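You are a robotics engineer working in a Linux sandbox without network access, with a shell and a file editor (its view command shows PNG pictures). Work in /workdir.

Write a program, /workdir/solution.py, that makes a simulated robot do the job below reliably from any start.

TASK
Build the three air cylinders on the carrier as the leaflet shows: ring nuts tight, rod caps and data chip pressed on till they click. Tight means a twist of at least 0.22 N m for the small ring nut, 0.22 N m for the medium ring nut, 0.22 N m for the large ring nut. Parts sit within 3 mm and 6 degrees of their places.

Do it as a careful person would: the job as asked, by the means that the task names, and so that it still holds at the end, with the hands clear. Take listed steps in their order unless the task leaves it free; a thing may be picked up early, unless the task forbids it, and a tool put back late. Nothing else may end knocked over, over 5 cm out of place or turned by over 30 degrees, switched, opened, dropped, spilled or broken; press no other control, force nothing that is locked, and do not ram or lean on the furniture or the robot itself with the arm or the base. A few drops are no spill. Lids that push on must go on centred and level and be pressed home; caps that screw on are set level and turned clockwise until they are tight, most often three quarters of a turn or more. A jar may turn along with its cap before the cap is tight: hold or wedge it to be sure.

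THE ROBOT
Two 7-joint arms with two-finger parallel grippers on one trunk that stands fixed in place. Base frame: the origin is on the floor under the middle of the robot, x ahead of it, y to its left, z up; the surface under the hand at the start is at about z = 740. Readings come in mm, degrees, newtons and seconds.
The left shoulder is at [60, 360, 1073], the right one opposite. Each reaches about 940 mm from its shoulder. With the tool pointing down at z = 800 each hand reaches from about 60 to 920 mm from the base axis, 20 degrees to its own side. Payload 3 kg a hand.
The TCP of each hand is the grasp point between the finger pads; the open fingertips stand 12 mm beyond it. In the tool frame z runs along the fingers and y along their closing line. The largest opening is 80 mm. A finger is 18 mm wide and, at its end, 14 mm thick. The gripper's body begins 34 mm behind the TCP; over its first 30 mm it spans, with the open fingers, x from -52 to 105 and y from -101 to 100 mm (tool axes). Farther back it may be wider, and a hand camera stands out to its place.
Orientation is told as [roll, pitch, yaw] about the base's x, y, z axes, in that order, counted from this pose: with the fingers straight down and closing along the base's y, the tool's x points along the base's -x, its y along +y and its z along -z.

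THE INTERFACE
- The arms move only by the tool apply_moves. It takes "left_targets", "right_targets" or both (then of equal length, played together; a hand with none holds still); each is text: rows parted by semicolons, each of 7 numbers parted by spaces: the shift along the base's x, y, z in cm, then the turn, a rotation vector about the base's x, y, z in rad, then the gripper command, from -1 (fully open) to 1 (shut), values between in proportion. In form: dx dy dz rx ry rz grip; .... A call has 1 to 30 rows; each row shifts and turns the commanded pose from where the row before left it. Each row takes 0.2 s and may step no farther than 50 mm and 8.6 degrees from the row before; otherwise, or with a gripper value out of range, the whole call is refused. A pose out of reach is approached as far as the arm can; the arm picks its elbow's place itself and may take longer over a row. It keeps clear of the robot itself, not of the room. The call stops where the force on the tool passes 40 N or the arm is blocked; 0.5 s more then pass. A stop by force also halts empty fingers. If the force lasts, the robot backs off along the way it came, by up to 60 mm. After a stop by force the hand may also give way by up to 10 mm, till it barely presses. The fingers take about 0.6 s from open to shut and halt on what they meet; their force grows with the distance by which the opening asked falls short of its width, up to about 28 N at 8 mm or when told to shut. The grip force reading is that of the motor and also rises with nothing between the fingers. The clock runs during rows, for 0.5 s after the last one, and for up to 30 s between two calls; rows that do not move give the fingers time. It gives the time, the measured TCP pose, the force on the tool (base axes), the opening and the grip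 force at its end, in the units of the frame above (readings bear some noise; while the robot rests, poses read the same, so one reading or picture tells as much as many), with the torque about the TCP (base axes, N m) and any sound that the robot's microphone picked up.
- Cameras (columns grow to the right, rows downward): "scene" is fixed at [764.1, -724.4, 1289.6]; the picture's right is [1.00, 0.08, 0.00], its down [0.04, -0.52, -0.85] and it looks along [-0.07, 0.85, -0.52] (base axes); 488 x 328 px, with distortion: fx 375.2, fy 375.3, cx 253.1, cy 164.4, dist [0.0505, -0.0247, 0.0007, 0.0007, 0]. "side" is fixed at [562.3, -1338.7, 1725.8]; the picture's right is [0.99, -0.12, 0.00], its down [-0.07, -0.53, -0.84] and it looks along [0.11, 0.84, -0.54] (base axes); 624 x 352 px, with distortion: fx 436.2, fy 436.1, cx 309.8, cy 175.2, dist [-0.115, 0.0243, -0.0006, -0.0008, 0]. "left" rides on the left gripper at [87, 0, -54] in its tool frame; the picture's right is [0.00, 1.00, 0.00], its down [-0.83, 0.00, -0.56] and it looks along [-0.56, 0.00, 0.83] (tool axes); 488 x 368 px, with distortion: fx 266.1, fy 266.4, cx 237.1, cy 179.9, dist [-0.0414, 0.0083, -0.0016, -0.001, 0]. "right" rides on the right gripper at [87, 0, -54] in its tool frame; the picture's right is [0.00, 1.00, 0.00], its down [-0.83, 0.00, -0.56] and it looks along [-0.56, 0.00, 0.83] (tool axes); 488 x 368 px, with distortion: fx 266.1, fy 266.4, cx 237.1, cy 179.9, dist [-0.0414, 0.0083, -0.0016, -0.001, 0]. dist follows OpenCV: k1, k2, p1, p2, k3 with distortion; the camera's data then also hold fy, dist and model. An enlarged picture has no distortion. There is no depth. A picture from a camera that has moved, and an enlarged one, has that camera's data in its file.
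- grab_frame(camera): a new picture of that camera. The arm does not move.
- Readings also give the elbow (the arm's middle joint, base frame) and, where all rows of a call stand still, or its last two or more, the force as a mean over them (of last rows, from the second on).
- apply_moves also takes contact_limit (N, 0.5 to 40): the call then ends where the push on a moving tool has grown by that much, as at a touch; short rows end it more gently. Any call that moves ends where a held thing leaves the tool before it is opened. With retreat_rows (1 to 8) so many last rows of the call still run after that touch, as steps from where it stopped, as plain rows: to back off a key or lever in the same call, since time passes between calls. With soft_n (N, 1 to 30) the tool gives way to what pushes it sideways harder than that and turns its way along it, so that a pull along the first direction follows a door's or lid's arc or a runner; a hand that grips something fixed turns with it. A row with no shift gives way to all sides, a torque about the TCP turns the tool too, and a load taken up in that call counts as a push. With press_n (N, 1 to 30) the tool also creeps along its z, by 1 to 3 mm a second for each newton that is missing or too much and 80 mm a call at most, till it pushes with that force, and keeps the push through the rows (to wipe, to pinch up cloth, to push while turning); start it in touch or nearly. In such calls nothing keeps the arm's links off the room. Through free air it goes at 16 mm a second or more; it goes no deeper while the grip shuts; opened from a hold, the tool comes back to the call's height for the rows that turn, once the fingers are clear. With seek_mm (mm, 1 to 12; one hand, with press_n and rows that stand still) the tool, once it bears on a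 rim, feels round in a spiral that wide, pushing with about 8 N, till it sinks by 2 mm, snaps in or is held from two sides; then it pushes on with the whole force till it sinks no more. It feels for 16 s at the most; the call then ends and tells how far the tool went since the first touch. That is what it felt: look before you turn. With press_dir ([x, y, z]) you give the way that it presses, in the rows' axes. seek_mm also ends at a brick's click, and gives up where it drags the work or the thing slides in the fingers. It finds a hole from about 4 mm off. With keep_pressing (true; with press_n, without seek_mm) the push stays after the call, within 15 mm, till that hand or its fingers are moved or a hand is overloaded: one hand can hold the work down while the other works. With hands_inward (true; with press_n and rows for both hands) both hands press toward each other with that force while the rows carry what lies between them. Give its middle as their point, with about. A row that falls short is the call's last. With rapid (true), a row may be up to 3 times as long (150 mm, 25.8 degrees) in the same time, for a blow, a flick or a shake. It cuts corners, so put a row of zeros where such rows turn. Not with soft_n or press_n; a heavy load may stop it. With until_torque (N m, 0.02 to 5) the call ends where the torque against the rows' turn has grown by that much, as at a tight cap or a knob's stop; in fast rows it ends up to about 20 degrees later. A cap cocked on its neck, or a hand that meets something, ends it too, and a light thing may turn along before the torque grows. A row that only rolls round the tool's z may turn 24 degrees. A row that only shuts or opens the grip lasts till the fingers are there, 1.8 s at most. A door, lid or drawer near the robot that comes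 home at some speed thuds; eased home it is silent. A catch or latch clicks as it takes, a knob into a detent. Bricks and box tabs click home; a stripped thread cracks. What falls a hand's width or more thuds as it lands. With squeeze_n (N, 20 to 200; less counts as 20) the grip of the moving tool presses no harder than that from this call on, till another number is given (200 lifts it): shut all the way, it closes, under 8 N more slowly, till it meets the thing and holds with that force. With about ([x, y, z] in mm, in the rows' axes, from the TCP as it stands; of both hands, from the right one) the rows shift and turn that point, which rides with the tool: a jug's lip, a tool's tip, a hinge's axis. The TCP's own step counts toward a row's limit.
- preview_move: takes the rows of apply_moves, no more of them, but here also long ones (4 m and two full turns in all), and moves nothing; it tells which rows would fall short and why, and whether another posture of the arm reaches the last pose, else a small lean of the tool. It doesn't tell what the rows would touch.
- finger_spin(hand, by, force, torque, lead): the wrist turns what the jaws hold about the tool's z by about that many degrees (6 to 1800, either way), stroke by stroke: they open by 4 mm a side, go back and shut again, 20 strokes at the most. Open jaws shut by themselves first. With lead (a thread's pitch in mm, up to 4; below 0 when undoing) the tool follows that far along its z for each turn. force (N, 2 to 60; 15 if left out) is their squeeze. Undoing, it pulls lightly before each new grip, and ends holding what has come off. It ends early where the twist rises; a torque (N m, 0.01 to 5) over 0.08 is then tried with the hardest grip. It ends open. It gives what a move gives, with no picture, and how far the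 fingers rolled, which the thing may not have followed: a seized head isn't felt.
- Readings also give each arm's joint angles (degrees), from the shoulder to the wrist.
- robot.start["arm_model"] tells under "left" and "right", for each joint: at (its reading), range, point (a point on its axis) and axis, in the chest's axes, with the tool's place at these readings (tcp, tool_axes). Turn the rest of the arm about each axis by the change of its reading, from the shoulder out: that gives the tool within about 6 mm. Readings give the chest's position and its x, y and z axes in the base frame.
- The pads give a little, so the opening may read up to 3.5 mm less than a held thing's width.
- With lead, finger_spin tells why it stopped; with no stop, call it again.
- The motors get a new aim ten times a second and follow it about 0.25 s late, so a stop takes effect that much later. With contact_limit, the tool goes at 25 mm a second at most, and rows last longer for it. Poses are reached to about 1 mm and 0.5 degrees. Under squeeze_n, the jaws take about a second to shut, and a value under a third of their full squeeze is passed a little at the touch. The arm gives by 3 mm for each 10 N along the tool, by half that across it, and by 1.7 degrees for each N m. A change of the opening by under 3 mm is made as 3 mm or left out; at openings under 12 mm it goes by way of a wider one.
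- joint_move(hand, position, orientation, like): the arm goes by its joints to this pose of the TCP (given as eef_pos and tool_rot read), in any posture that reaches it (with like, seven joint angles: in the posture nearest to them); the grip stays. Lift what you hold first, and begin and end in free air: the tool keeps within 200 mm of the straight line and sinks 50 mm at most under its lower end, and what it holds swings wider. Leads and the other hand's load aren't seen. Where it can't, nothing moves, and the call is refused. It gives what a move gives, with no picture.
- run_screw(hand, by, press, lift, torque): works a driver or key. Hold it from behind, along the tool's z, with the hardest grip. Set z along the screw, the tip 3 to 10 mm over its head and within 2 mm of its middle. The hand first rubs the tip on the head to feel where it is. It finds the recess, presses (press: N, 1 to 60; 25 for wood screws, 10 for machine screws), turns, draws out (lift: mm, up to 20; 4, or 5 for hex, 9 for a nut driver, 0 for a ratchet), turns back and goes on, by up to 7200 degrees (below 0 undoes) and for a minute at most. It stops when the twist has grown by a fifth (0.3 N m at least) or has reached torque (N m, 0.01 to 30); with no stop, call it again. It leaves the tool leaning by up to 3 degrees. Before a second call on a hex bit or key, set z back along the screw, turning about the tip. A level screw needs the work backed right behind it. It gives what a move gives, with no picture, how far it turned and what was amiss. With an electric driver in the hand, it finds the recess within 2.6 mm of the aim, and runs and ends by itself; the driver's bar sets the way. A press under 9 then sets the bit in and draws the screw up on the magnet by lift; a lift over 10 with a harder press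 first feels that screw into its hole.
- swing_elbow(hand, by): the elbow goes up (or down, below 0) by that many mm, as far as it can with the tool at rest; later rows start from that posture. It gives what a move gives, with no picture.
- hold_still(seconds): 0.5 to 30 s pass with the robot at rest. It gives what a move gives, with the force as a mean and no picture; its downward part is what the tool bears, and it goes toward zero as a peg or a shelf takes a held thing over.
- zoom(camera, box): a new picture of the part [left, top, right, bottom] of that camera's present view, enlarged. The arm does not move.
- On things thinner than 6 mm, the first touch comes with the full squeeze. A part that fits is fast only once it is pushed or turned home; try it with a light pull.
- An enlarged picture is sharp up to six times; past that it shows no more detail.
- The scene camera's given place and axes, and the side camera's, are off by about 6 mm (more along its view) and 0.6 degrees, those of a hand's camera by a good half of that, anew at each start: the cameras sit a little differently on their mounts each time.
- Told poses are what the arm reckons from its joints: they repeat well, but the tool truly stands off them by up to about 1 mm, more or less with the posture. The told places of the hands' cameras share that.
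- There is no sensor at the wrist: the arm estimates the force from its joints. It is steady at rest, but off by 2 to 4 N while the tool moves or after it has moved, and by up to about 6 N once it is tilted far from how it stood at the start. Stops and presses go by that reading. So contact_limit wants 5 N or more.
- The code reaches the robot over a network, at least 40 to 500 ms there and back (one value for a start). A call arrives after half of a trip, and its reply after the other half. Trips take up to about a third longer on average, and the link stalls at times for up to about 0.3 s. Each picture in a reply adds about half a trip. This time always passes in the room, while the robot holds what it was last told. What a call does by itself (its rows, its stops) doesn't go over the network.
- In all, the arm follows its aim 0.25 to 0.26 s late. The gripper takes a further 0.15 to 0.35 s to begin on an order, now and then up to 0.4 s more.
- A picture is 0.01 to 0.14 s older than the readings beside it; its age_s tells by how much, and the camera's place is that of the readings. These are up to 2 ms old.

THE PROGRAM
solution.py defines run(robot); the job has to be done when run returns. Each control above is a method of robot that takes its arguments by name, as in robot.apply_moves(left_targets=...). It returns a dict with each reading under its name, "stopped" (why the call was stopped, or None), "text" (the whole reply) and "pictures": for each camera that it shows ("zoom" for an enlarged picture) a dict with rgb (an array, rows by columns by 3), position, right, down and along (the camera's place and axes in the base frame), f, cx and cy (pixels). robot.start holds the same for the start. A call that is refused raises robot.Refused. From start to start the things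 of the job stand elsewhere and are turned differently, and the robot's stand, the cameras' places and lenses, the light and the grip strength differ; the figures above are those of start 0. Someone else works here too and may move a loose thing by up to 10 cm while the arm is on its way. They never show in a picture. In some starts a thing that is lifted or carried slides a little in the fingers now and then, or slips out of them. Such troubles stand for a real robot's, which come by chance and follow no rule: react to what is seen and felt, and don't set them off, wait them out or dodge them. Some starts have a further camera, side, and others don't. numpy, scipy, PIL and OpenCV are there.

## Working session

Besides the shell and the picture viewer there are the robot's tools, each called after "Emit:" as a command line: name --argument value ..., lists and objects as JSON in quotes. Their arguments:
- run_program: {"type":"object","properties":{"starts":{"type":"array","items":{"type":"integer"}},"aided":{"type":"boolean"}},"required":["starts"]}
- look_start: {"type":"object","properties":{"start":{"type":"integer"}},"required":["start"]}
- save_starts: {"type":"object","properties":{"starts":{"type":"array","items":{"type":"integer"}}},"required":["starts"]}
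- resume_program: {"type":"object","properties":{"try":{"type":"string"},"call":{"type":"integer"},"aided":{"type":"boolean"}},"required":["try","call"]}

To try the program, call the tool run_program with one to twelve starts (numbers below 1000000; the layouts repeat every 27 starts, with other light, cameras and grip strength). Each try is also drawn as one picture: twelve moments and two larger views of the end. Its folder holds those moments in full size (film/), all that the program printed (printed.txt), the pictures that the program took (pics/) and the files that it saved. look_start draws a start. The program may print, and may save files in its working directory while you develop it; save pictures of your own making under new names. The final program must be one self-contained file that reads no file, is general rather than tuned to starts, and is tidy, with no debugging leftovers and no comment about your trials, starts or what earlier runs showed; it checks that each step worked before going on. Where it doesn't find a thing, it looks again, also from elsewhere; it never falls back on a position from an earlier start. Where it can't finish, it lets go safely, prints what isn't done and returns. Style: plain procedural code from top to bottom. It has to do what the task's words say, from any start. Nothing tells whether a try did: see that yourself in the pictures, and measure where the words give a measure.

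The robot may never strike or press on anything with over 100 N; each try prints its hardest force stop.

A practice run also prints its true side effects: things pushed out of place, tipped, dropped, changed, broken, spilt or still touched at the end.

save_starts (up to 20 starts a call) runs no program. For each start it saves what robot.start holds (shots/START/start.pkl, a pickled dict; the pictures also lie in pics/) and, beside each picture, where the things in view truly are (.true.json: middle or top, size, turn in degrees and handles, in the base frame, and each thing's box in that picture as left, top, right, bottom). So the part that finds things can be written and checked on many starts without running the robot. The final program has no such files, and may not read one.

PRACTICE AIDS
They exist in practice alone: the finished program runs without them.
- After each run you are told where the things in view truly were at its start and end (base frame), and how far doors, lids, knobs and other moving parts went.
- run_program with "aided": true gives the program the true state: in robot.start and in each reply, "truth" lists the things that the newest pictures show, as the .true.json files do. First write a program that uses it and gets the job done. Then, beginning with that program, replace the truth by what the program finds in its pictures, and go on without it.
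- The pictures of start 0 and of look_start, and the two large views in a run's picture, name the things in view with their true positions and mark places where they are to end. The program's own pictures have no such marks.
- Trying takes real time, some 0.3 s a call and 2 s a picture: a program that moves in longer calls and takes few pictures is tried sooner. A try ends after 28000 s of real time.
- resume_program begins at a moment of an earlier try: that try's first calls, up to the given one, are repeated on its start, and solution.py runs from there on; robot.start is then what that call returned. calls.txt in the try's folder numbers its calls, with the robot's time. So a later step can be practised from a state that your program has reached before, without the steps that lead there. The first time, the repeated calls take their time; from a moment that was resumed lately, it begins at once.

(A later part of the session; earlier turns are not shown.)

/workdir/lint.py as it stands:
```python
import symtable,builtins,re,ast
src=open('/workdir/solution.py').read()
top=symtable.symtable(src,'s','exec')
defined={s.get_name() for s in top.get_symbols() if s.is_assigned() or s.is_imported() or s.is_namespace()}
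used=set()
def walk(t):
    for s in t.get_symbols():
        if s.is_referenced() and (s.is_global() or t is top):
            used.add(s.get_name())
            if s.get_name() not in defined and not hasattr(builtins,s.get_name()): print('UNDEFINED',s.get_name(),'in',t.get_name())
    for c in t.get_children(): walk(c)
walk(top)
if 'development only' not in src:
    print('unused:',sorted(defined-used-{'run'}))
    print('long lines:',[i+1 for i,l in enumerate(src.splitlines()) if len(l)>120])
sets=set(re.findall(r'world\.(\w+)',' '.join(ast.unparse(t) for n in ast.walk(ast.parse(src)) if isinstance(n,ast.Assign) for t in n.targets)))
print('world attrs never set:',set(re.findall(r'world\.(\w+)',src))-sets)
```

```bash
cd /workdir && cat mk.sh && wc -l src/*.py && cat src/10_head.py
```

```text
#!/bin/bash
cd /workdir; cat src/*.py "$@" > solution.py; python3 -m py_compile solution.py && wc -l solution.py
python3 lint.py
  244 src/10_head.py
  359 src/20_vision.py
   94 src/30_motion.py
  241 src/40_plan.py
   70 src/45_calib.py
  237 src/47_survey.py
  225 src/50_handle.py
  228 src/60_build.py
   57 src/90_run.py
 1755 total
"""Builds three air cylinders on their carrier, step by step as the leaflet shows.

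The hand cameras are calibrated on the carrier and find every part by its known shape. The left
hand fits the parts; one that it cannot take upright is first set down within its reach.
Lengths are in mm and angles in degrees. A hand's pose is [x, y, z, yaw, pitch]: the fingers always
close along a level line, and a positive pitch points them away from the camera's side.
"""
from copy import copy
from types import SimpleNamespace

import cv2
import numpy as np
from scipy.optimize import least_squares
from scipy.spatial.transform import Rotation

# ---------------------------------------------------------------- the kit and the robot

SIZES = ("small", "medium", "large")
BORE = (12.5, 16.0, 20.0)
ROD = (5.0, 6.0, 8.0)
FOOT_TOP = 10.0
STEPS = ("barrel", "piston", "spring", "guide bush", "ring nut", "rod cap")

# Each colour is a weighting of red, green and blue; EITHER is a step in brightness of any sign.
BLUE, BLACK, RED, BRASS, GREEN, BRIGHT, EITHER = range(7)
WEIGHTS = np.array([[-.7, -.3, 1], [-.34, -.33, -.33], [1, -.5, -.5], [.8, .2, -1], [-.6, 1, -.4],
                    [.34, .33, .33], [.34, .33, .33]], np.float32)

# The carrier's frame has its origin on the table, under the middle pocket.
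POCKETS = np.array([[0, 81.75], [0, 0], [0, -91.75]])
POCKET_HALF = (23.5, 27.0, 31.0)
SOCKET = np.array([-44.87, 41.85])
PLATE_MIDDLE, PLATE_HALF = np.array([-9.0, -8.0]), np.array([54.0, 137.0])
PLATE_TOP, SOCKET_TOP, POCKET_TOP = 12.0, 18.5, 20.4

# The leaflet's frame has its origin at the middle of its lower edge.
LEAFLET_HALF, LEAFLET_LENGTH, LEAFLET_SLOPE = 219.0, 309.0, np.radians(60.4)

SHOULDER = {"left": np.array([60.0, 360, 1073]), "right": np.array([60.0, -360, 1073])}
UPPER_ARM, FOREARM = 327.0, 393.0
SIDE = {"left": 1, "right": -1}
OTHER = {"left": "right", "right": "left"}
LOOKOUTS = (("left", 640, 520, 0), ("left", 740, 420, 20), ("right", 690, -200, -15), ("right", 640, 0, 0),
            ("left", 520, 380, 0), ("right", 520, -240, 0), ("left", 600, 140, 0), ("left", 720, 600, -50),
            ("right", 700, -330, 50), ("left", 740, 250, 50), ("left", 700, 150, -50))
TOOL_DOWN = np.diag([-1.0, 1, -1])
UP = np.array([0.0, 0, 1])

world = SimpleNamespace()


class Trouble(Exception):
    """A step cannot be done."""


class Stuck(Trouble):
    """A part cannot be fitted the way it is held."""


class Lost(Trouble):
    """A part is not where it should be."""

    def __init__(self, part, how):
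        super().__init__(f"the {part.name} {how}")
        self.part = part


def make_part(kind, size):
    """A part's shape in its own frame, which has its origin under the middle of its foot.

    solid: stacked cylinders (radius, bottom, top). rings: (radius, height, colour, inward), with
    the way from the edge into that colour as (outward, upward). sides: (radius, bottom, top,
    colour). width and hold: the diameter that the fingers take, and the TCP's height on the part.
    tilts: the ways it can rest on the table. steady: the tilt from which it tips back onto its foot.
    waist: the height at which it is taken once it has toppled. mouth: the radius of the opening
    under a part whose two ends have much the same outline.
    """
    bore, rod, colour = BORE[size], ROD[size], (BLUE, BLACK, RED)[size]
    part = SimpleNamespace(kind=kind, size=size, name=f"{SIZES[size]} {kind}", colour=colour, foot=0.0,
                           inner=[], tilts=(0, 90, 180), steady=45.0, waist=8.0, mouth=0.0,
                           pos=None, axes=np.eye(3), fitted=False)
    if kind == "barrel":
        r = bore + 4
        part.foot, part.width, part.hold = bore + 4.9, 2 * r, 57.0
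        part.tilts, part.steady, part.waist = (0, 91), 26.0, 42.0
        part.solid = [(r - .4, 0, 50), (r, 50, 62)]
        part.rings = []
        part.inner = [(r - .3, 50, colour, (0, -1)), (r - .27, 62, EITHER, (-1, 0)), (bore - .1, 60.8, BLACK, (-1, 0))]
        part.sides = [(r - .4, 11, 49, colour), (r + .15, 51, 61, EITHER)]
    elif kind == "piston":
        r = bore - .4
        part.colour, part.width, part.hold = EITHER, 2 * rod, 88.0
        part.tilts, part.steady, part.waist = (0, 90 + bearing([83, r - rod])), 22.0, 60.0
        part.solid = [(r, 0, 12), (rod - .08, 12, 94.8), (rod - 1.25, 94.8, 96)]
        part.rings = [(rod - .08, 94.8, EITHER, (-1, -1))]
        part.inner = [(r + .4, 5.6, BLACK, (0, 1)), (r, 7.9, BLACK, (0, -1)), (r + .1, 12.2, EITHER, (-1, 0)),
                      (rod - 1.25, 96, EITHER, (-1, 0))]
        part.sides = [(rod - .08, 14, 94, EITHER)]
    elif kind == "spring":
        r = rod + 4.05
        part.width, part.hold = 2 * r, 33.0
        part.tilts, part.steady, part.waist = (0, 90), 26.0, 20.0
        part.solid = [(r, 2.2, 32.2)]
        part.rings = [(r, 2.2, colour, (-1, 1)), (r, 32.2, colour, (-1, -1))]
        part.sides = [(r, 3, 31, colour)]
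    elif kind == "guide bush":
        r, boss = bore + 3.25, rod + 4.42
        part.colour, part.width, part.hold = BRASS, 2 * boss, 23.0
        part.tilts = (0, 90 + bearing([13, r - boss]), 180)
        part.solid = [(bore - .4, 0, 6), (r, 6, 9), (boss, 9, 22)]
        part.rings = [(r, 6, BRASS, (-1, 1)), (r, 9, BRASS, (-1, -1)), (boss, 22, BRASS, (-1, -1))]
        part.inner = [(rod + .25, 22.1, BLACK, (-1, 0)), (rod + .25, -.1, BLACK, (-1, 0))]
        part.sides = [(boss, 10, 21, BRASS)]
    elif kind == "ring nut":
        r = bore + 8.2
        part.width, part.hold, part.steady, part.mouth = 2 * r + .6, 21.0, 60.0, bore + 4.3
        part.solid = [(r, .5, 16)]
        part.rings = [(r, .5, colour, (-1, 1)), (r, 16, colour, (-1, -1))]
        part.inner = [(rod + 5.6, 16.1, EITHER, (-1, 0)), (part.mouth, .4, EITHER, (-1, 0))]
        part.sides = [(r + .05, 1, 15, colour)]
    elif kind == "rod cap":
        r = rod + 3.96
        part.width, part.hold, part.mouth = 2 * r, 17.0, rod + .25
        part.solid = [(r, 0, 15), (r - 1.8, 15, 17)]
        part.rings = [(r, 0, colour, (-1, 1)), (r, 15, colour, (-1, -1)), (r - 1.8, 17, colour, (-1, -1))]
        part.sides = [(r, 1, 14, colour)]
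    else:
        part.name, part.colour, part.width, part.hold = kind, GREEN, 18.0, 20.5
        part.solid = [(8.93, 1.2, 16), (8.2, 16, 17)]
        part.rings = [(8.93, 1.2, GREEN, (-1, 1)), (8.93, 16, GREEN, (-1, -1)), (8.2, 17, GREEN, (-1, -1))]
        part.sides = [(8.93, 2, 15, GREEN)]
    part.height = part.solid[-1][2]
    part.radius = max(max(r for r, _, _ in part.solid), part.foot * np.sqrt(2))
    return part


def make_fixture(kind, pos, yaw):
    """The carrier or the leaflet."""
    return SimpleNamespace(kind=kind, name=kind, pos=pos, axes=about_z(yaw), height=2 * POCKET_TOP, radius=120.0,
                           fitted=False)


# ---------------------------------------------------------------- geometry

def unit(v):
    return v / (np.linalg.norm(v, axis=-1, keepdims=True) + 1e-12)


def turn(rotvec):
    return Rotation.from_rotvec(rotvec, degrees=True).as_matrix()


def about_z(angle):
    c, s = np.cos(np.radians(angle)), np.sin(np.radians(angle))
    return np.array([[c, -s, 0], [s, c, 0], [0, 0, 1]])


def bearing(v):
    return np.degrees(np.arctan2(v[1], v[0]))


def wrap(angle, period=360.0):
    return (angle + period / 2) % period - period / 2


def tool_axes(pose):
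    return about_z(pose[3]) @ turn([0, -pose[4], 0]) @ TOOL_DOWN


def middle(part):
    return part.pos + part.axes[:, 2] * part.height / 2


def tilt_of(axes):
    return np.degrees(np.arccos(np.clip(axes[2, 2], -1, 1)))


def upright(part):
    """Whether a part stands rather than lies."""
    return tilt_of(part.axes) < 45


def solids_of(part):
    """The part as stacked cylinders, with one round its square foot."""
    return part.solid + ([(part.foot * 1.4, 0, FOOT_TOP)] if part.foot else [])


def underside(part, axes):
    """How far the part reaches below its origin when it is turned so."""
    slant = np.hypot(axes[0, 2], axes[1, 2])
    return max(r * slant - z * axes[2, 2] for r, *ends in part.solid + [(part.foot, 0, 0)] for z in ends)


def resting(part, axes):
    """Where the origin of a part that is turned so lies, seen from the spot on the table under its middle."""
    return np.array([*(-axes[:2, 2] * part.height / 2), underside(part, axes)])


def propped(part):
    """Whether a loose part rests on more than the bare table."""
    aloft = part.pos[2] - underside(part, part.axes) > world.table + 1.5
    return not part.fitted and (aloft or min(abs(tilt_of(part.axes) - tilt) for tilt in part.tilts) > 1)


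def apart(a, b):
    return np.linalg.norm((a - b)[..., :2], axis=-1)


def on_carrier(xy, height):
    return world.carrier.pos + world.carrier.axes @ np.array([xy[0], xy[1], height])


def cuts_box(low, high, a, b):
    """Which of the segments from a to b pass through an upright box."""
    d = np.where(np.abs(b - a) < 1e-9, 1e-9, b - a)
    t0, t1 = (np.asarray(low) - a) / d, (np.asarray(high) - a) / d
    return np.maximum(np.minimum(t0, t1).max(-1), 0) < np.minimum(np.maximum(t0, t1).min(-1), 1)


def cuts_part(part, a, b, grow=0.0):
    """Which of the segments from a to b, in the part's frame, pass through it."""
    a, b = np.broadcast_arrays(a, b)
    d = np.where(np.abs(b - a) < 1e-9, 1e-9, b - a)
    nearest = -(a[..., :2] * d[..., :2]).sum(-1) / (d[..., :2] ** 2).sum(-1)
    hit = np.zeros(a.shape[:-1], bool)
    for r, bottom, top in part.solid:
        t0, t1 = (bottom - grow - a[..., 2]) / d[..., 2], (top + grow - a[..., 2]) / d[..., 2]
        t0, t1 = np.maximum(np.minimum(t0, t1), 0), np.minimum(np.maximum(t0, t1), 1)
        t = np.minimum(np.maximum(nearest, t0), t1)[..., None]
        hit |= (t0 < t1) & (((a[..., :2] + t * d[..., :2]) ** 2).sum(-1) < (r + grow) ** 2)
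    if part.foot:
        half = part.foot + grow
        hit |= cuts_box([-half, -half, .9 - grow], [half, half, FOOT_TOP + grow], a, b)
    return hit


def finger_boxes(opening):
    """Both fingers as boxes (low corner, high corner) in the tool's frame."""
    h = opening / 2
    one = [([-9, h, -6.3], [9, h + 14.5, 12.2]), ([-10, h + 7, -15], [10, h + 21, -6.3]),
           ([-11, h + 11, -22], [11, h + 25, -15]), ([-11, h, -34], [11, h + 27, -22])]
    return one + [([lo[0], -hi[1], lo[2]], [hi[0], -lo[1], hi[2]]) for lo, hi in one]
```

```bash
cd /workdir && cat src/20_vision.py
```

```text
# ---------------------------------------------------------------- pictures

def make_view(picture, hand):
    """A hand camera's picture together with the hand's state at that moment."""
    view = SimpleNamespace(rgb=picture["rgb"], hand=hand, opening=opening_of(hand), dist=picture.get("dist"),
                           f=np.array([picture["f"], picture.get("fy", picture["f"])]),
                           centre=np.array([picture["cx"], picture["cy"]]) - .5)
    view.tcp, view.tool = tool_of(hand)
    view.eye, view.axes = mounted(view, world.mount[hand])
    return view


def told_mount(picture, hand):
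    """The camera's place and rotation vector in the tool's frame, as the robot tells them."""
    tcp, tool = tool_of(hand)
    axes = np.array([picture["right"], picture["down"], picture["along"]], float)
    return np.concatenate([(picture["position"] - tcp) @ tool,
                           Rotation.from_matrix(tool.T @ axes.T).as_rotvec(degrees=True)])


def mounted(view, mount):
    return view.tcp + view.tool @ mount[:3], (view.tool @ turn(mount[3:6])).T


def project(view, points, camera=None):
    eye, axes = camera or (view.eye, view.axes)
    p = (points - eye) @ axes.T
    xy = p[..., :2] / np.maximum(p[..., 2:], 1.0)
    if view.dist is not None:
        k1, k2, p1, p2, k3 = view.dist
        x, y = np.moveaxis(np.clip(xy, -1.5, 1.5), -1, 0)
        r = x * x + y * y
        g = 1 + r * (k1 + r * (k2 + r * k3))
        xy = np.stack([x * g + 2 * p1 * x * y + p2 * (r + 2 * x * x),
                       y * g + p1 * (r + 2 * y * y) + 2 * p2 * x * y], -1)
    return xy * view.f + view.centre


def in_picture(view, pixels, border=3):
    rows, columns = view.rgb.shape[:2]
    return ((pixels >= border) & (pixels < np.array([columns, rows]) - 1 - border)).all(-1)


def pixels_per_mm(view, point):
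    return view.f[0] / max((point - view.eye) @ view.axes[2], 20.0)


def sample(image, pixels):
    flat = pixels.reshape(-1, 2).astype(np.float32)
    padded = np.pad(flat, ((0, -len(flat) % 1024 or 1024), (0, 0))).reshape(-1, 1024, 2)
    values = cv2.remap(image, padded, None, cv2.INTER_LINEAR, borderMode=cv2.BORDER_REPLICATE)
    return values.reshape(-1, *image.shape[2:])[:len(flat)].reshape(pixels.shape[:-1] + image.shape[2:])


def grab(hand):
    return make_view(world.robot.grab_frame(camera=hand)["pictures"][hand], hand)


def zoom(hand, box):
    reply = world.robot.zoom(camera=hand, box=[int(round(v)) for v in box])
    return make_view(reply["pictures"]["zoom"], hand)


def look_at(hand, point, radius):
    """An enlarged picture of what lies within the radius of a point."""
    whole = make_view(world.lens[hand], hand)
    size = np.array(whole.rgb.shape[1::-1], float)
    half = size * np.clip(radius * pixels_per_mm(whole, point) / size[1], 1 / 11, 1 / 2)
    centre = np.clip(project(whole, point), half, size - half)
    return zoom(hand, [*(centre - half), *(centre + half)])


# ---------------------------------------------------------------- outlines

def edge_rows(points, tangents, inward, colour):
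    """Edge samples as rows: point, tangent, the way into the colour, and the colour."""
    rows = np.empty((len(points), 10))
    rows[:, :3], rows[:, 3:6], rows[:, 6:9], rows[:, 9] = points, tangents, inward, colour
    return rows


def line_edge(a, b, inward, colour, spacing):
    a, b = np.array(a, float), np.array(b, float)
    count = max(2, int(np.linalg.norm(b - a) / spacing))
    return edge_rows(np.linspace(a, b, count), unit(b - a), inward, colour)


def ring_edge(r, z, colour, inward, spacing):
    a = np.linspace(0, 2 * np.pi, max(12, int(2 * np.pi * r / spacing)), endpoint=False)
    out = np.stack([np.cos(a), np.sin(a), 0 * a], 1)
    return edge_rows(r * out + z * UP, np.cross(UP, out), inward[0] * out + inward[1] * UP, colour)


def square_edge(half, z, colour, rise, spacing):
    sides = [about_z(a) for a in (0, 90, 180, 270)]
    return np.vstack([line_edge(s @ [half, 1.5 - half, z], s @ [half, half - 1.5, z], s @ [-1, 0, rise],
                                colour, spacing) for s in sides])


def hidden(view, points, part):
    """Which of a part's points lie behind a finger, the leaflet or another part, as the camera sees them."""
    eye, ends = (view.eye - view.tcp) @ view.tool, (points - view.tcp) @ view.tool
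    result = leaflet_gap(points) < -3
    for low, high in finger_boxes(view.opening):
        result |= cuts_box(np.array(low) - .7, np.array(high) + .7, eye, ends)
    for other in world.parts:
        if other.name != part.name and other.pos is not None:
            result |= cuts_part(other, (view.eye - other.pos) @ other.axes, (points - other.pos) @ other.axes, .4)
    return result


def own_outline(part, eye, spacing):
    """The edges that a part shows to an eye at that place in its frame."""
    contour = [ring_edge(*ring, spacing) for ring in part.rings]
    for r, bottom, top, colour in part.sides:
        spread = np.degrees(np.arccos(min(1.0, r / (np.hypot(eye[0], eye[1]) + 1e-6))))
        for sign in (-1, 1):
            out = about_z(bearing(eye) + sign * spread)[:, 0]
            contour.append(line_edge(r * out + bottom * UP, r * out + top * UP, -out, colour, spacing))
    if part.foot:
        contour += [square_edge(part.foot, z, part.colour, rise, spacing) for z, rise in ((.9, 1), (FOOT_TOP, -1))]
        for x, y in ((1, 1), (1, -1), (-1, 1), (-1, -1)):
            corner = part.foot * np.array([x, y, 0])
            contour.append(line_edge(corner + 1.5 * UP, corner + 9 * UP, [-x, -y, 0], part.colour, spacing))
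    contour = np.vstack(contour)
    ray = unit(contour[:, :3] - eye)
    across = unit(np.cross(contour[:, 3:6], ray))
    beside = contour[:, :3] - .25 * across * np.sign((across * contour[:, 6:9]).sum(1))[:, None]
    contour = contour[~cuts_part(part, eye, beside + 150 * ray)]
    if not part.inner:
        return contour
    inner = np.vstack([ring_edge(*ring, spacing) for ring in part.inner])
    lifted = inner[:, :3] + np.where(inner[:, 2:3] > part.height - 1.5, 1.3, 0) * UP
    return np.vstack([contour, inner[~cuts_part(part, eye, lifted, -.1)]])


def shown_edges(part, eye, spacing):
    if part.kind == "carrier":
        return carrier_outline(eye, 2 * spacing)
    return leaflet_outline(3 * spacing) if part.kind == "leaflet" else own_outline(part, eye, spacing)


def outline(part, pos, axes, view, spacing=1.2):
    """The part's edges that this view can show, in the part's frame."""
    edges = shown_edges(part, (view.eye - pos) @ axes, spacing)
    points = pos + edges[:, :3] @ axes.T
    seen = in_picture(view, project(view, points)) & ~hidden(view, points, part)
    if part.fitted:
        seen &= points[:, 2] > world.table + POCKET_TOP
    return edges[seen]


def leaflet_outline(spacing):
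    """The dark panel and the coloured figures in the leaflet's lowest row, in its frame."""
    corners = np.array([[11, -14, 0], [11, -196, 0], [82, -196, 0], [82, -14, 0]], float)
    edges = [line_edge(a, b, corners.mean(0) - (a + b) / 2, BLACK, 2 * spacing)
             for a, b in zip(corners, np.roll(corners, 1, 0))]
    for up, left, r, colour in ((50, -45, 13, BLUE), (50, -159, 18, RED), (55, 146, 9, BLUE), (50, 67, 11, RED)):
        edges.append(ring_edge(r, 0, colour, (-1, 0), spacing))
        edges[-1][:, :2] += up, left
    edges.append(line_edge([1, -210, 0], [1, 210, 0], [1, 0, 0], BRIGHT, 4 * spacing))
    edges, lean = np.vstack(edges), turn([0, -np.degrees(LEAFLET_SLOPE), 0])
    edges[:, :9] = (edges[:, :9].reshape(-1, 3) @ lean.T).reshape(-1, 9)
    return edges


def carrier_outline(eye, spacing):
    """The pockets' bright rims and the socket's dark outline, in the carrier's frame."""
    edges = []
    for xy, half in zip(POCKETS, POCKET_HALF):
        rim = square_edge(half, POCKET_TOP, BRIGHT, 0, spacing)
        rim[:, :2] += xy
        edges.append(rim)
    ring = ring_edge(12.3, SOCKET_TOP, BLACK, (-1, 0), spacing / 2)
    ring[:, :2] += SOCKET
    return np.vstack(edges + [ring[((eye - ring[:, :3]) * ring[:, 6:9]).sum(1) > 5]])


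# ---------------------------------------------------------------- fitting outlines to pictures

def colour_planes(view, blur, part=None):
    """The picture as one plane per colour; a spring's coils are closed up to a solid shape."""
    planes = cv2.GaussianBlur(view.rgb.astype(np.float32), (0, 0), .8) @ WEIGHTS.T
    if part is not None and part.kind == "spring":
        width = int(4.5 * pixels_per_mm(view, middle(part))) | 1
        disc = cv2.getStructuringElement(cv2.MORPH_ELLIPSE, (width, width))
        planes[..., part.colour] = cv2.morphologyEx(planes[..., part.colour].copy(), cv2.MORPH_CLOSE, disc)
    return cv2.GaussianBlur(planes, (0, 0), blur)


def pick_plane(planes, pixels, colours):
    """Each edge's own colour at its pixels; the edges run along the pixels' first axis."""
    values = np.empty(pixels.shape[:-1], np.float32)
    for colour in np.unique(colours):
        values[colours == colour] = sample(np.ascontiguousarray(planes[..., int(colour)]), pixels[colours == colour])
    return values


def edge_frames(edges, to_pixels):
    """Where the edges fall in the picture, their direction there, and their inward normal."""
    pixels = to_pixels(edges[:, :3])
    along = unit(to_pixels(edges[:, :3] + .1 * edges[:, 3:6]) - pixels)
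    normal = along[:, ::-1] * [1, -1]
    inward = ((to_pixels(edges[:, :3] + .1 * edges[:, 6:9]) - pixels) * normal).sum(1)
    return pixels, along, normal * np.where(inward < 0, -1, 1)[:, None]


def trace_edges(planes, edges, to_pixels, reach):
    """The picture's edge nearest to each model edge, within reach (pixels), and whether there is one."""
    pixels, along, normal = edge_frames(edges, to_pixels)
    steps = np.arange(-reach - 1, reach + 1.01, .5)
    grid = (pixels[:, None, None] + normal[:, None, None] * steps[:, None, None]
            + along[:, None, None] * np.array([-2, 0, 2])[:, None])
    profile = pick_plane(planes, grid, edges[:, 9]).mean(2)
    slope, steps = profile[:, 2:] - profile[:, :-2], steps[1:-1]
    slope = np.where(edges[:, 9:] == EITHER, np.abs(slope), slope)
    grain = np.median(np.abs(planes[::7, 1::7] - planes[::7, :-1:7]), (0, 1))
    floor = np.maximum(1.2, 4 * grain)[edges[:, 9].astype(int), None]
    peak = np.zeros(slope.shape, bool)
    peak[:, 1:-1] = (slope[:, 1:-1] >= slope[:, 2:]) & (slope[:, 1:-1] > slope[:, :-2]) & (slope[:, 1:-1] > floor)
    merit = peak * np.abs(slope) ** .7 * np.exp(-.5 * (steps / (.8 * reach)) ** 2)
    row, k = np.arange(len(edges)), np.clip(merit.argmax(1), 1, len(steps) - 2)
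    a, b, c = slope[row, k - 1], slope[row, k], slope[row, k + 1]
    offset = steps[k] + .25 * np.clip((a - c) / np.minimum(a - 2 * b + c, -1e-6), -1, 1)
    return pixels + normal * offset[:, None], normal, peak[row, k]


def refine(targets, x, prior, spread, reaches):
    """Fits parameters so that model edges fall on the pictures' edges.

    Each target is (planes, pixels per mm, edges_for(x), pixels_for(x, points)). Gives the parameters
    and the share of the model's edges that were found where they belong.
    """
    support = 0.0
    for reach in reaches:
        found, total = [], 0
        for planes, scale, edges_for, pixels_for in targets:
            edges = edges_for(x)
            total += len(edges)
            if len(edges):
                hit, normal, ok = trace_edges(planes, edges, lambda p: pixels_for(x, p), max(2.5, reach * scale))
                found.append((pixels_for, edges[ok, :3], hit[ok], normal[ok] / max(reach * scale / 4, .6)))
        if sum(len(f[1]) for f in found) < 12:
            return x, 0.0

        def misses(y):
            return np.concatenate([((f(y, p) - hit) * normal).sum(1) for f, p, hit, normal in found])

        def residuals(y):
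            m = misses(y)
            return np.concatenate([np.sign(m) * np.sqrt(np.log1p(m * m)) * .4, (y - prior) / spread])

        x = least_squares(residuals, x, diff_step=None, x_scale=np.minimum(spread, 1.0), max_nfev=12).x
        support = (np.abs(misses(x)) < 2.2).sum() / total
    return x, support


def edge_scores(planes, edges, to_pixels, pixel_sets, contrast):
    """How well the edges are borne out at each of several sets of pixels (edges by sets by 2)."""
    normal = edge_frames(edges, to_pixels)[2][:, None]
    slope = (pick_plane(planes, pixel_sets + normal, edges[:, 9])
             - pick_plane(planes, pixel_sets - normal, edges[:, 9])) / contrast
    slope = np.where(edges[:, 9:] == EITHER, np.abs(slope) - .1, np.maximum(slope, 0))
    return (slope / (1 + np.abs(slope))).mean(0)


def fit_part(part, views, spread, frame=None, pivot=None):
    """The part's pose that best explains the views, near its present one: (pos, axes, support).

    spread tells how far it may have shifted along, and turned about, the frame's three axes.
    """
    frame = np.eye(3) if frame is None else frame
    pivot = part.pos if pivot is None else pivot
    spread = np.array(spread, float)

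    def placed(x):
        rotation = turn(frame @ x[3:])
        return pivot + rotation @ (part.pos - pivot) + frame @ x[:3], rotation @ part.axes

    def pixels_in(view):
        def pixels_for(x, points):
            pos, axes = placed(x)
            return project(view, pos + points @ axes.T)
        return pixels_for

    x = np.zeros(6)
    sweep = max(part.radius, part.height / 2 * np.linalg.norm(np.cross(part.axes[:, 2], frame[:, 2])))
    lever = np.array([1, 1, 1] + [57.3 / max(part.height, 25) * 1.5] * 2 + [57.3 / sweep])
    free = max((spread / lever > .5).sum(), 1)
    step = max(.8, (np.prod(np.maximum(4 * spread / lever, 1)) / min(24 ** free, 14000)) ** (1 / free))
    ranges = [np.arange(-int(2 * s / d), int(2 * s / d) + 1) * d for s, d in zip(spread, step * lever)]
    trials = np.stack(np.meshgrid(*ranges), -1).reshape(-1, 6)
    if len(trials) > 1:
        rotations = Rotation.from_rotvec(trials[:, 3:] @ frame.T, degrees=True).as_matrix()
        scores = -.004 * ((trials / spread) ** 2).sum(1)
        for view in views:
            edges = outline(part, part.pos, part.axes, view, 2.5)
            blur = max(.8, .5 * step * pixels_per_mm(view, middle(part)))
            planes, arms = colour_planes(view, blur, part), part.pos + edges[:, :3] @ part.axes.T - pivot
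            for some in np.array_split(np.arange(len(trials)), 1 + len(trials) // 1000) if len(edges) else ():
                points = pivot + np.einsum("tij,ej->eti", rotations[some], arms) + trials[some, :3] @ frame.T
                scores[some] += edge_scores(planes, edges, lambda p: pixels_in(view)(x, p), project(view, points),
                                            25 / (blur + 1)) / len(views)
        x = trials[scores.argmax()]
    targets = [(colour_planes(view, .7, part), pixels_per_mm(view, middle(part)),
                lambda y, view=view: outline(part, *placed(y), view), pixels_in(view)) for view in views]
    x, support = refine(targets, x, np.zeros(6), spread, (1.5 * step, 1.0, .7, .6))
    return (*placed(x), support)


def foot_score(part, axes, view, planes):
    """How well the view bears out a barrel's square foot, were it turned so."""
    def to_pixels(points):
        return project(view, part.pos + points @ axes.T)

    edges = outline(part, part.pos, axes, view)
    edges = edges[edges[:, 2] <= FOOT_TOP]
    return edge_scores(planes, edges, to_pixels, to_pixels(edges[:, :3])[:, None], 12)[0] if len(edges) > 9 else 0.0


def mouth_contrast(part, view, height):
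    """How sharply the brightness changes where the rim of the part's mouth would be, at that height."""
    plane = colour_planes(view, .8)[..., BRIGHT] + 6
    rim = ring_edge(part.mouth, height, EITHER, (1, 0), 1.0)
    inside, outside = (sample(plane, project(view, part.pos + (rim[:, :3] + by * rim[:, 6:9]) @ part.axes.T))
                       for by in (-1.5, 1.8))
    return np.median(np.abs(np.log(outside / inside)))


def end_for_end(part, view):
    """Whether the view shows that a part's mouth is at its other end."""
    facing = unit(view.eye - middle(part)) @ part.axes[:, 2]
    if not part.mouth or part.fitted or abs(facing) < .35:
        return False
    return mouth_contrast(part, view, part.height) > .14 if facing > 0 else mouth_contrast(part, view, 0) < .06


def fit_resting(part, view, shift, free=False):
    """Like fit_part, for a part at rest; only one that is free or propped may rise or tilt."""
    trial, free, lying = copy(part), free or propped(part), abs(part.axes[2, 2]) < .97

    def refit(slide, swing):
        spread = (slide, slide, slide, 3, 3, 3) if free else (slide, slide, .01, .01, .01, swing)
        trial.pos, trial.axes, share = fit_part(trial, [view], spread, pivot=middle(trial))
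        return share

    if part.foot and (free or not lying):
        trial.foot = 0.0
        refit(shift, .01)
        trial.foot, planes, shift = part.foot, colour_planes(view, 2.0), .8
        trial.axes = max((trial.axes @ about_z(roll) for roll in sorted(range(-45, 45, 3), key=abs)),
                         key=lambda axes: foot_score(trial, axes, view, planes))
    support = refit(shift, 4 if lying else 1.5 if part.foot else .01)
    if support > .45 and end_for_end(trial, view):
        trial.pos, trial.axes = trial.pos + part.height * trial.axes[:, 2], trial.axes * [1, -1, -1]
        support = max(support, refit(.8, 1.5))
    return trial.pos, trial.axes, support
```

```bash
cd /workdir && cat src/30_motion.py src/40_plan.py
```

```text
# ---------------------------------------------------------------- moving the arms

def reading(hand, name):
    return np.array(world.reply[f"{hand}_{name}"], float)


def opening_of(hand):
    return float(reading(hand, "grip_width"))


def tool_of(hand):
    rotation = Rotation.from_euler("xyz", reading(hand, "tool_rot"), degrees=True)
    return reading(hand, "eef_pos"), rotation.as_matrix() @ TOOL_DOWN


def as_pose(hand, tcp, tool):
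    """The pose of a tool near the present one, with the yaw counted on past half a turn."""
    yaw = world.yaw[hand] + wrap(bearing(tool[:, 1]) - 90 - world.yaw[hand])
    return np.array([*tcp, yaw, np.degrees(np.arctan2(tool[:, 2] @ about_z(yaw)[:, 0], -tool[2, 2]))])


def pose_of(hand):
    return as_pose(hand, *tool_of(hand))


def aim_of(hand):
    return as_pose(hand, *world.aim[hand])


def raised(pose, by):
    return pose + np.array([0, 0, by, 0, 0])


def take_reply(hand, reply, astray=False):
    """Notes a reply, and the pose that the next rows will count from."""
    world.reply = reply
    world.heard += [line for line in reply["text"].splitlines() if line.startswith("heard")]
    (tcp, tool), (aim, axes) = tool_of(hand), world.aim[hand]
    free = np.linalg.norm(reading(hand, "wrist_force")) < 5.5
    if astray or reply["stopped"] or (free and (np.linalg.norm(tcp - aim) > 2 or np.abs(tool - axes).max() > .025)):
        world.aim[hand] = (tcp, tool)


def rows_for(hand, poses):
    """The argument that takes a hand through the poses, one row each."""
    rows, (tcp, tool) = [], world.aim[hand]
    for pose in poses:
        spin = Rotation.from_matrix(tool_axes(pose) @ tool.T).as_rotvec()
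        rows.append([*(pose[:3] - tcp) / 10, *spin, 1 - world.opening[hand] / 40])
        tcp, tool = pose[:3], tool_axes(pose)
    return {f"{hand}_targets": "; ".join(" ".join(f"{v:.5f}" for v in row) for row in rows)}


def send(hand, poses, **options):
    """Plays one row per pose. Gives why the arm stopped early, or None."""
    for first in range(0, len(poses), 24):
        some = leg(aim_of(hand), poses[first], 45, 8) + poses[first + 1:first + 24]
        reply = world.robot.apply_moves(**rows_for(hand, some), **options)
        world.aim[hand], world.yaw[hand] = (some[-1][:3], tool_axes(some[-1])), some[-1][3]
        take_reply(hand, reply, "press_n" in options)
        part = world.held[hand]
        if part is not None and ("left the tool" in (reply["stopped"] or "") or opening_of(hand) < part.span - 5):
            world.held[hand], world.opening[hand] = None, min(80.0, part.span + 10)
            part.pos, part.axes = carried(pose_of(hand), part.grip)
            raise Lost(part, "slipped out of the fingers")
        if world.reply["stopped"]:
            return world.reply["stopped"]
    return None


def leg(start, end, step=36.0, swing=6.5):
    """Poses along a straight line, eased in and out."""
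    change = end - start
    length = max(np.linalg.norm(change[:3]) / step, np.hypot(change[3], change[4]) / swing)
    count = int(np.ceil(length))
    weights = np.ones(max(count, 1)) if count < 2 else np.array([.4, *np.ones(count - 1), .45, .15])
    return list(start + np.outer(np.cumsum(weights) / weights.sum(), change))


def move(hand, *waypoints, step=36.0, **options):
    """Moves through the waypoints. Gives why the arm stopped early, or None."""
    poses = [aim_of(hand)]
    for waypoint in waypoints:
        poses += leg(poses[-1], np.array(waypoint, float), step)
    return send(hand, poses[1:] + poses[-1:], **options)


def set_fingers(hand, opening):
    """Opens the fingers to that width, or shuts them on what lies between them."""
    world.opening[hand] = float(np.clip(opening, 0, 80))
    row = f"0 0 0 0 0 0 {1 - world.opening[hand] / 40:.4f}"
    take_reply(hand, world.robot.apply_moves(**{f"{hand}_targets": row}))


# ---------------------------------------------------------------- room for the hand

def box_surface(low, high, spacing):
    lines = [np.linspace(a, b, int(np.ceil((b - a) / spacing)) + 1) for a, b in zip(low, high)]
    grid = np.stack(np.meshgrid(*lines), -1).reshape(-1, 3)
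    return grid[((grid == low) | (grid == high)).any(1)]


BODY = np.vstack([box_surface(low, high, spacing) for low, high, spacing in (
    ([-19, -98, -42], [19, 98, -34], 7), ([-25, -104, -70], [25, 104, -42], 9),
    ([-32, -104, -125], [32, 104, -70], 14), ([-53, -16, -85], [-29, 16, -43], 8),
    ([28, -8, -102], [80, 8, -66], 9), ([75, -17, -86], [115, 17, -58], 8), ([82, -17, -58], [104, 17, -46], 8),
    ([-46, -46, -295], [46, 46, -102], 14))])
WRIST = np.vstack([[[r * np.cos(a), y, r * np.sin(a)] for a in np.arange(0, 6.2, .26) for r, y in
                    [(56, y) for y in range(-56, 127, 14)] + [(r, y) for r in (20, 40) for y in (-62, 130)]],
                   box_surface([0, 55, -46], [200, 135, 46], 15)])


def wrist_of(hand, pose):
    """The wrist's middle: 207 mm behind the TCP and 88 mm off the tool's axis, toward the shoulder."""
    axis = tool_axes(pose)[:, 2]
    back = pose[:3] - 207 * axis
    toward = SHOULDER[hand] - back
    return back + 88 * unit(toward - axis * (toward @ axis))


def stretch(hand, pose):
    return np.linalg.norm(wrist_of(hand, pose) - SHOULDER[hand])


def forearm_slope(hand, pose):
    """The forearm's angle from the vertical, with the elbow up."""
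    length, drop = stretch(hand, pose), (SHOULDER[hand] - wrist_of(hand, pose))[2]
    at_wrist = np.arccos(min(1.0, (length ** 2 + FOREARM ** 2 - UPPER_ARM ** 2) / (2 * length * FOREARM)))
    return np.degrees(np.arccos(drop / length) - at_wrist) - 12


def winding(hand, pose):
    """Roughly the last joint's angle in this pose."""
    return SIDE[hand] * (pose[3] - bearing(pose[:3] - SHOULDER[hand]))


def strain(hand, pose):
    """How awkward a pose is for the arm; infinite where it is out of reach."""
    length, wound = stretch(hand, pose), winding(hand, pose)
    outward, sideways = pose[4] * np.cos(np.radians(wound)), abs(pose[4] * np.sin(np.radians(wound)))
    if not (330 < length < 716 and -201 < wound < 100 - .7 * sideways and outward > -48):
        return np.inf
    bend = forearm_slope(hand, pose) - outward
    awkward = abs(wound) / 60 + abs(pose[4]) / 8 + (sideways + max(0.0, -outward)) / 12 + max(0.0, length - 705) / 3
    return awkward + max(0.0, -bend) / 3 if bend > -24 else np.inf


def forearm_of(hand, pose):
    """The wrist's middle and the forearm's axes: toward the elbow, toward the side of its spine, and across."""
    axis, slope = tool_axes(pose)[:, 2], np.radians(forearm_slope(hand, pose))
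    level = unit((SHOULDER[hand] - wrist_of(hand, pose)) * [1, 1, 0])
    along, left = level * np.sin(slope) + UP * np.cos(slope), np.cross(level, UP)
    hinge = np.cross(axis, along)
    hinge = unit(hinge * np.sign(hinge @ left) + .1 * left)
    wrist = pose[:3] - 207 * axis + 88 * unit(np.cross(hinge, axis))
    return wrist, np.array([along, -SIDE[hand] * hinge, np.cross(along, hinge)])


def hand_points(hand, pose, opening):
    """Points all over the fingers, the hand, the wrist and the forearm."""
    fingers = [box_surface(low, high, 5) for low, high in finger_boxes(opening)]
    wrist, axes = forearm_of(hand, pose)
    return np.vstack([pose[:3] + np.vstack(fingers + [BODY]) @ tool_axes(pose).T, wrist + WRIST @ axes])


def columns_of(part):
    """A part as upright columns that stand on the table: rows of x, y, radius and top."""
    slant = np.sqrt(max(0.0, 1 - part.axes[2, 2] ** 2))
    rows = []
    for r, bottom, top in solids_of(part):
        for z in np.linspace(bottom, top, 2 + int(slant * (top - bottom) / 6)):
            centre = part.pos + z * part.axes[:, 2]
            rows.append([centre[0], centre[1], r, centre[2] + r * slant])
    return np.array(rows[1::2] if slant < .05 and part.axes[2, 2] > 0 else rows)


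def obstacles(*leave_out):
    kept = [p for p in world.parts if p.pos is not None and not any(p is q for q in leave_out)]
    return np.vstack([columns_of(p) for p in kept] + [np.zeros((0, 4))])


def leaflet_gap(points):
    if world.leaflet is None:
        return np.full(len(points), np.inf)
    back, across, height = ((points - world.leaflet.pos) @ world.leaflet.axes).T
    sheet = height * np.cos(LEAFLET_SLOPE) - back * np.sin(LEAFLET_SLOPE)
    return np.max([np.abs(across) - LEAFLET_HALF, sheet, height - LEAFLET_LENGTH * np.sin(LEAFLET_SLOPE)], 0)


def carrier_gap(points):
    local = (points - world.carrier.pos) @ world.carrier.axes
    blocks = [(PLATE_MIDDLE, PLATE_HALF, PLATE_TOP), (SOCKET, 12.3, SOCKET_TOP)]
    blocks += [(xy, half, POCKET_TOP) for xy, half in zip(POCKETS, POCKET_HALF)]
    return np.min([np.maximum((np.abs(local[:, :2] - xy) - half).max(1), local[:, 2] - top)
                   for xy, half, top in blocks], 0)


def clearance(points, columns, far=30.0):
    """The least gap between the points and the parts, the carrier and the leaflet."""
    gap = min(far, leaflet_gap(points).min() - 2)
    points = points[points[:, 2] < max(columns[:, 3].max(initial=0), world.table + POCKET_TOP) + far]
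    if not len(points):
        return gap
    low, high = points.min(0) - far, points.max(0) + far
    near = columns[((columns[:, :2] + columns[:, 2:3] > low[:2]) & (columns[:, :2] - columns[:, 2:3] < high[:2])).all(1)
                   & (columns[:, 3] > low[2])]
    aside = np.hypot(points[:, 0, None] - near[:, 0], points[:, 1, None] - near[:, 1]) - near[:, 2]
    gap = np.maximum(aside, points[:, 2, None] - near[:, 3]).min(initial=gap)
    return min(gap, carrier_gap(points).min())


def part_points(part, pos, axes):
    """Points round a part's rims, were it placed so."""
    rims = [ring_edge(r, z, 0, (0, 0), 6)[:, :3] for r, bottom, top in solids_of(part)
            for z in np.linspace(bottom, top, 2 + int((top - bottom) / 12))]
    return pos + np.vstack(rims) @ axes.T


def carried(pose, grip):
    """Where a held part is when the hand stands in this pose: (pos, axes)."""
    tool = tool_axes(pose)
    return pose[:3] + tool @ grip[0], tool @ grip[1]


def travel_clearance(hand, poses, columns):
    part = world.held[hand]
    gaps = []
    for pose in poses:
        points = hand_points(hand, pose, max(opening_of(hand), world.opening[hand]))
        if part is not None:
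            points = np.vstack([points, part_points(part, *carried(pose, part.grip))])
        gaps.append(min(clearance(points, columns), points[:, 2].min() - world.table))
    return min(gaps)


def within_reach(hand, pose):
    """The pose, drawn in toward the shoulder as far as the arm needs it."""
    pose = pose.copy()
    while stretch(hand, pose) > 714:
        pose[:2] -= 2 * unit(pose[:2] - SHOULDER[hand][:2])
    return pose


def lifted_clear(hand, pose, columns, need):
    """The pose, raised until it leaves that much room; None if it never does."""
    for lift in np.arange(0, max(world.table + 330 - pose[2], 1), 12):
        lifted = within_reach(hand, raised(pose, lift))
        if travel_clearance(hand, [lifted], columns) >= need:
            return lifted
    return None


def arch(hand, poses, columns, need):
    """The way through the poses, lifted in one gentle arch over what stands in it; None if there is none."""
    distance = apart(poses[:, None, :2], poses[:, :2])
    for _ in range(6):
        lifted = [lifted_clear(hand, pose, columns, need) for pose in poses]
        if any(pose is None for pose in lifted):
            return None
        heights = np.array(lifted)[:, 2]
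        if (heights == poses[:, 2]).all():
            return np.array([poses[0], *lifted[1:-1], poses[-1]])
        heights = np.max(heights - 1.2 * np.maximum(distance - 20, 0), 1)
        poses[:, 2] = np.minimum(np.maximum.accumulate(heights), np.maximum.accumulate(heights[::-1])[::-1])
    return None


def route(hand, goal):
    """Waypoints across to the goal; the hand makes wide turns with its fingers down.

    A held part is carried low, and as far as may be neither over the carrier nor near the table's edge.
    """
    start, columns, holding = aim_of(hand), obstacles(world.held[hand]), world.held[hand] is not None
    turns = np.array([start[3:], goal[3:]])
    if abs(goal[3] - start[3]) > 45:
        turns = np.array([start[3:], [start[3], 0], [goal[3], 0], goal[3:]])
    turned = np.cumsum([0, *np.linalg.norm(np.diff(turns, axis=0), axis=1) + 1e-6])
    share = np.linspace(0, 1, 2 + int(max(apart(goal, start) / 18, turned[-1] / 9)))
    line = start + share[:, None] * (goal - start)
    line[:, 3:] = np.stack([np.interp(share * turned[-1], turned, angle) for angle in turns.T], 1)
    if holding:
        slope = 1.2 * np.array([apart(line, start), apart(line, goal)])
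        line[:, 2] = np.max([start[2] - slope[0], goal[2] - slope[1], 0 * share + min(start[2], goal[2])], 0)
    else:
        line[:, 2] = np.maximum(line[:, 2], goal[2])
    need = min(18.0, travel_clearance(hand, [raised(line[0], 40), raised(line[-1], 40)], columns) - 1)
    ways = []
    for pull in (0, 60, 130):
        if need > 0 and (not ways or holding and pull < apart(goal, start) / 2):
            poses = arch(hand, line - np.outer(np.sin(np.pi * share), [pull, 0, 0, 0, 0]), columns, need)
            if poses is not None:
                risky = (carrier_gap(poses[:, :3] * [1, 1, 0]) < 25) | (poses[:, 0] < world.front + 50)
                ways.append((np.mean(poses[:, 2] + 100 * risky) + pull / 8, poses))
    if not ways:
        raise Trouble(f"no free way for the {hand} hand")
    return list(min(ways, key=lambda way: way[0])[1])


def in_reach(hand, *goals):
    """Asks the robot whether the arm gets to the first goal on its route, and straight on to the others."""
    try:
        across = route(hand, goals[0])
    except Trouble:
        return False
    poses = across[:-1:1 + len(across) // 20] + across[-1:] + list(goals)
    return "fall short" not in world.robot.preview_move(**rows_for(hand, poses))["text"]


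def travel(hand, goal):
    """Takes the hand to a pose over whatever stands in between."""
    goal = np.array(goal, float)
    start, across = aim_of(hand), np.array(route(hand, goal))
    poses = leg(start, across[0]) if across[0, 2] > start[2] + .5 else []
    steps, stride = np.diff(across, axis=0), 38 if world.held[hand] is None else 22
    effort = np.maximum(np.linalg.norm(steps[:, :3], axis=1) / stride, np.hypot(steps[:, 3], steps[:, 4]) / 7)
    done = np.concatenate([[0], np.cumsum(effort + 1e-6)])
    marks = np.array(leg(np.zeros(5), np.array([done[-1], 0, 0, 0, 0]), 1.0))[:, 0]
    poses += list(np.stack([np.interp(marks, done, column) for column in across.T], 1))
    if across[-1, 2] > goal[2] + .5:
        poses += leg(across[-1], goal)
    stopped = send(hand, poses + [goal])
    if stopped:
        raise Trouble(f"the {hand} arm was stopped on its way ({stopped})")


def parking(hand):
    return np.array([470, 500 * SIDE[hand], world.table + 280, 0, 0])


def park(hand):
    """Takes a hand out of the other one's way."""
    if np.linalg.norm(aim_of(hand)[:3] - parking(hand)[:3]) > 20:
        travel(hand, parking(hand))
```

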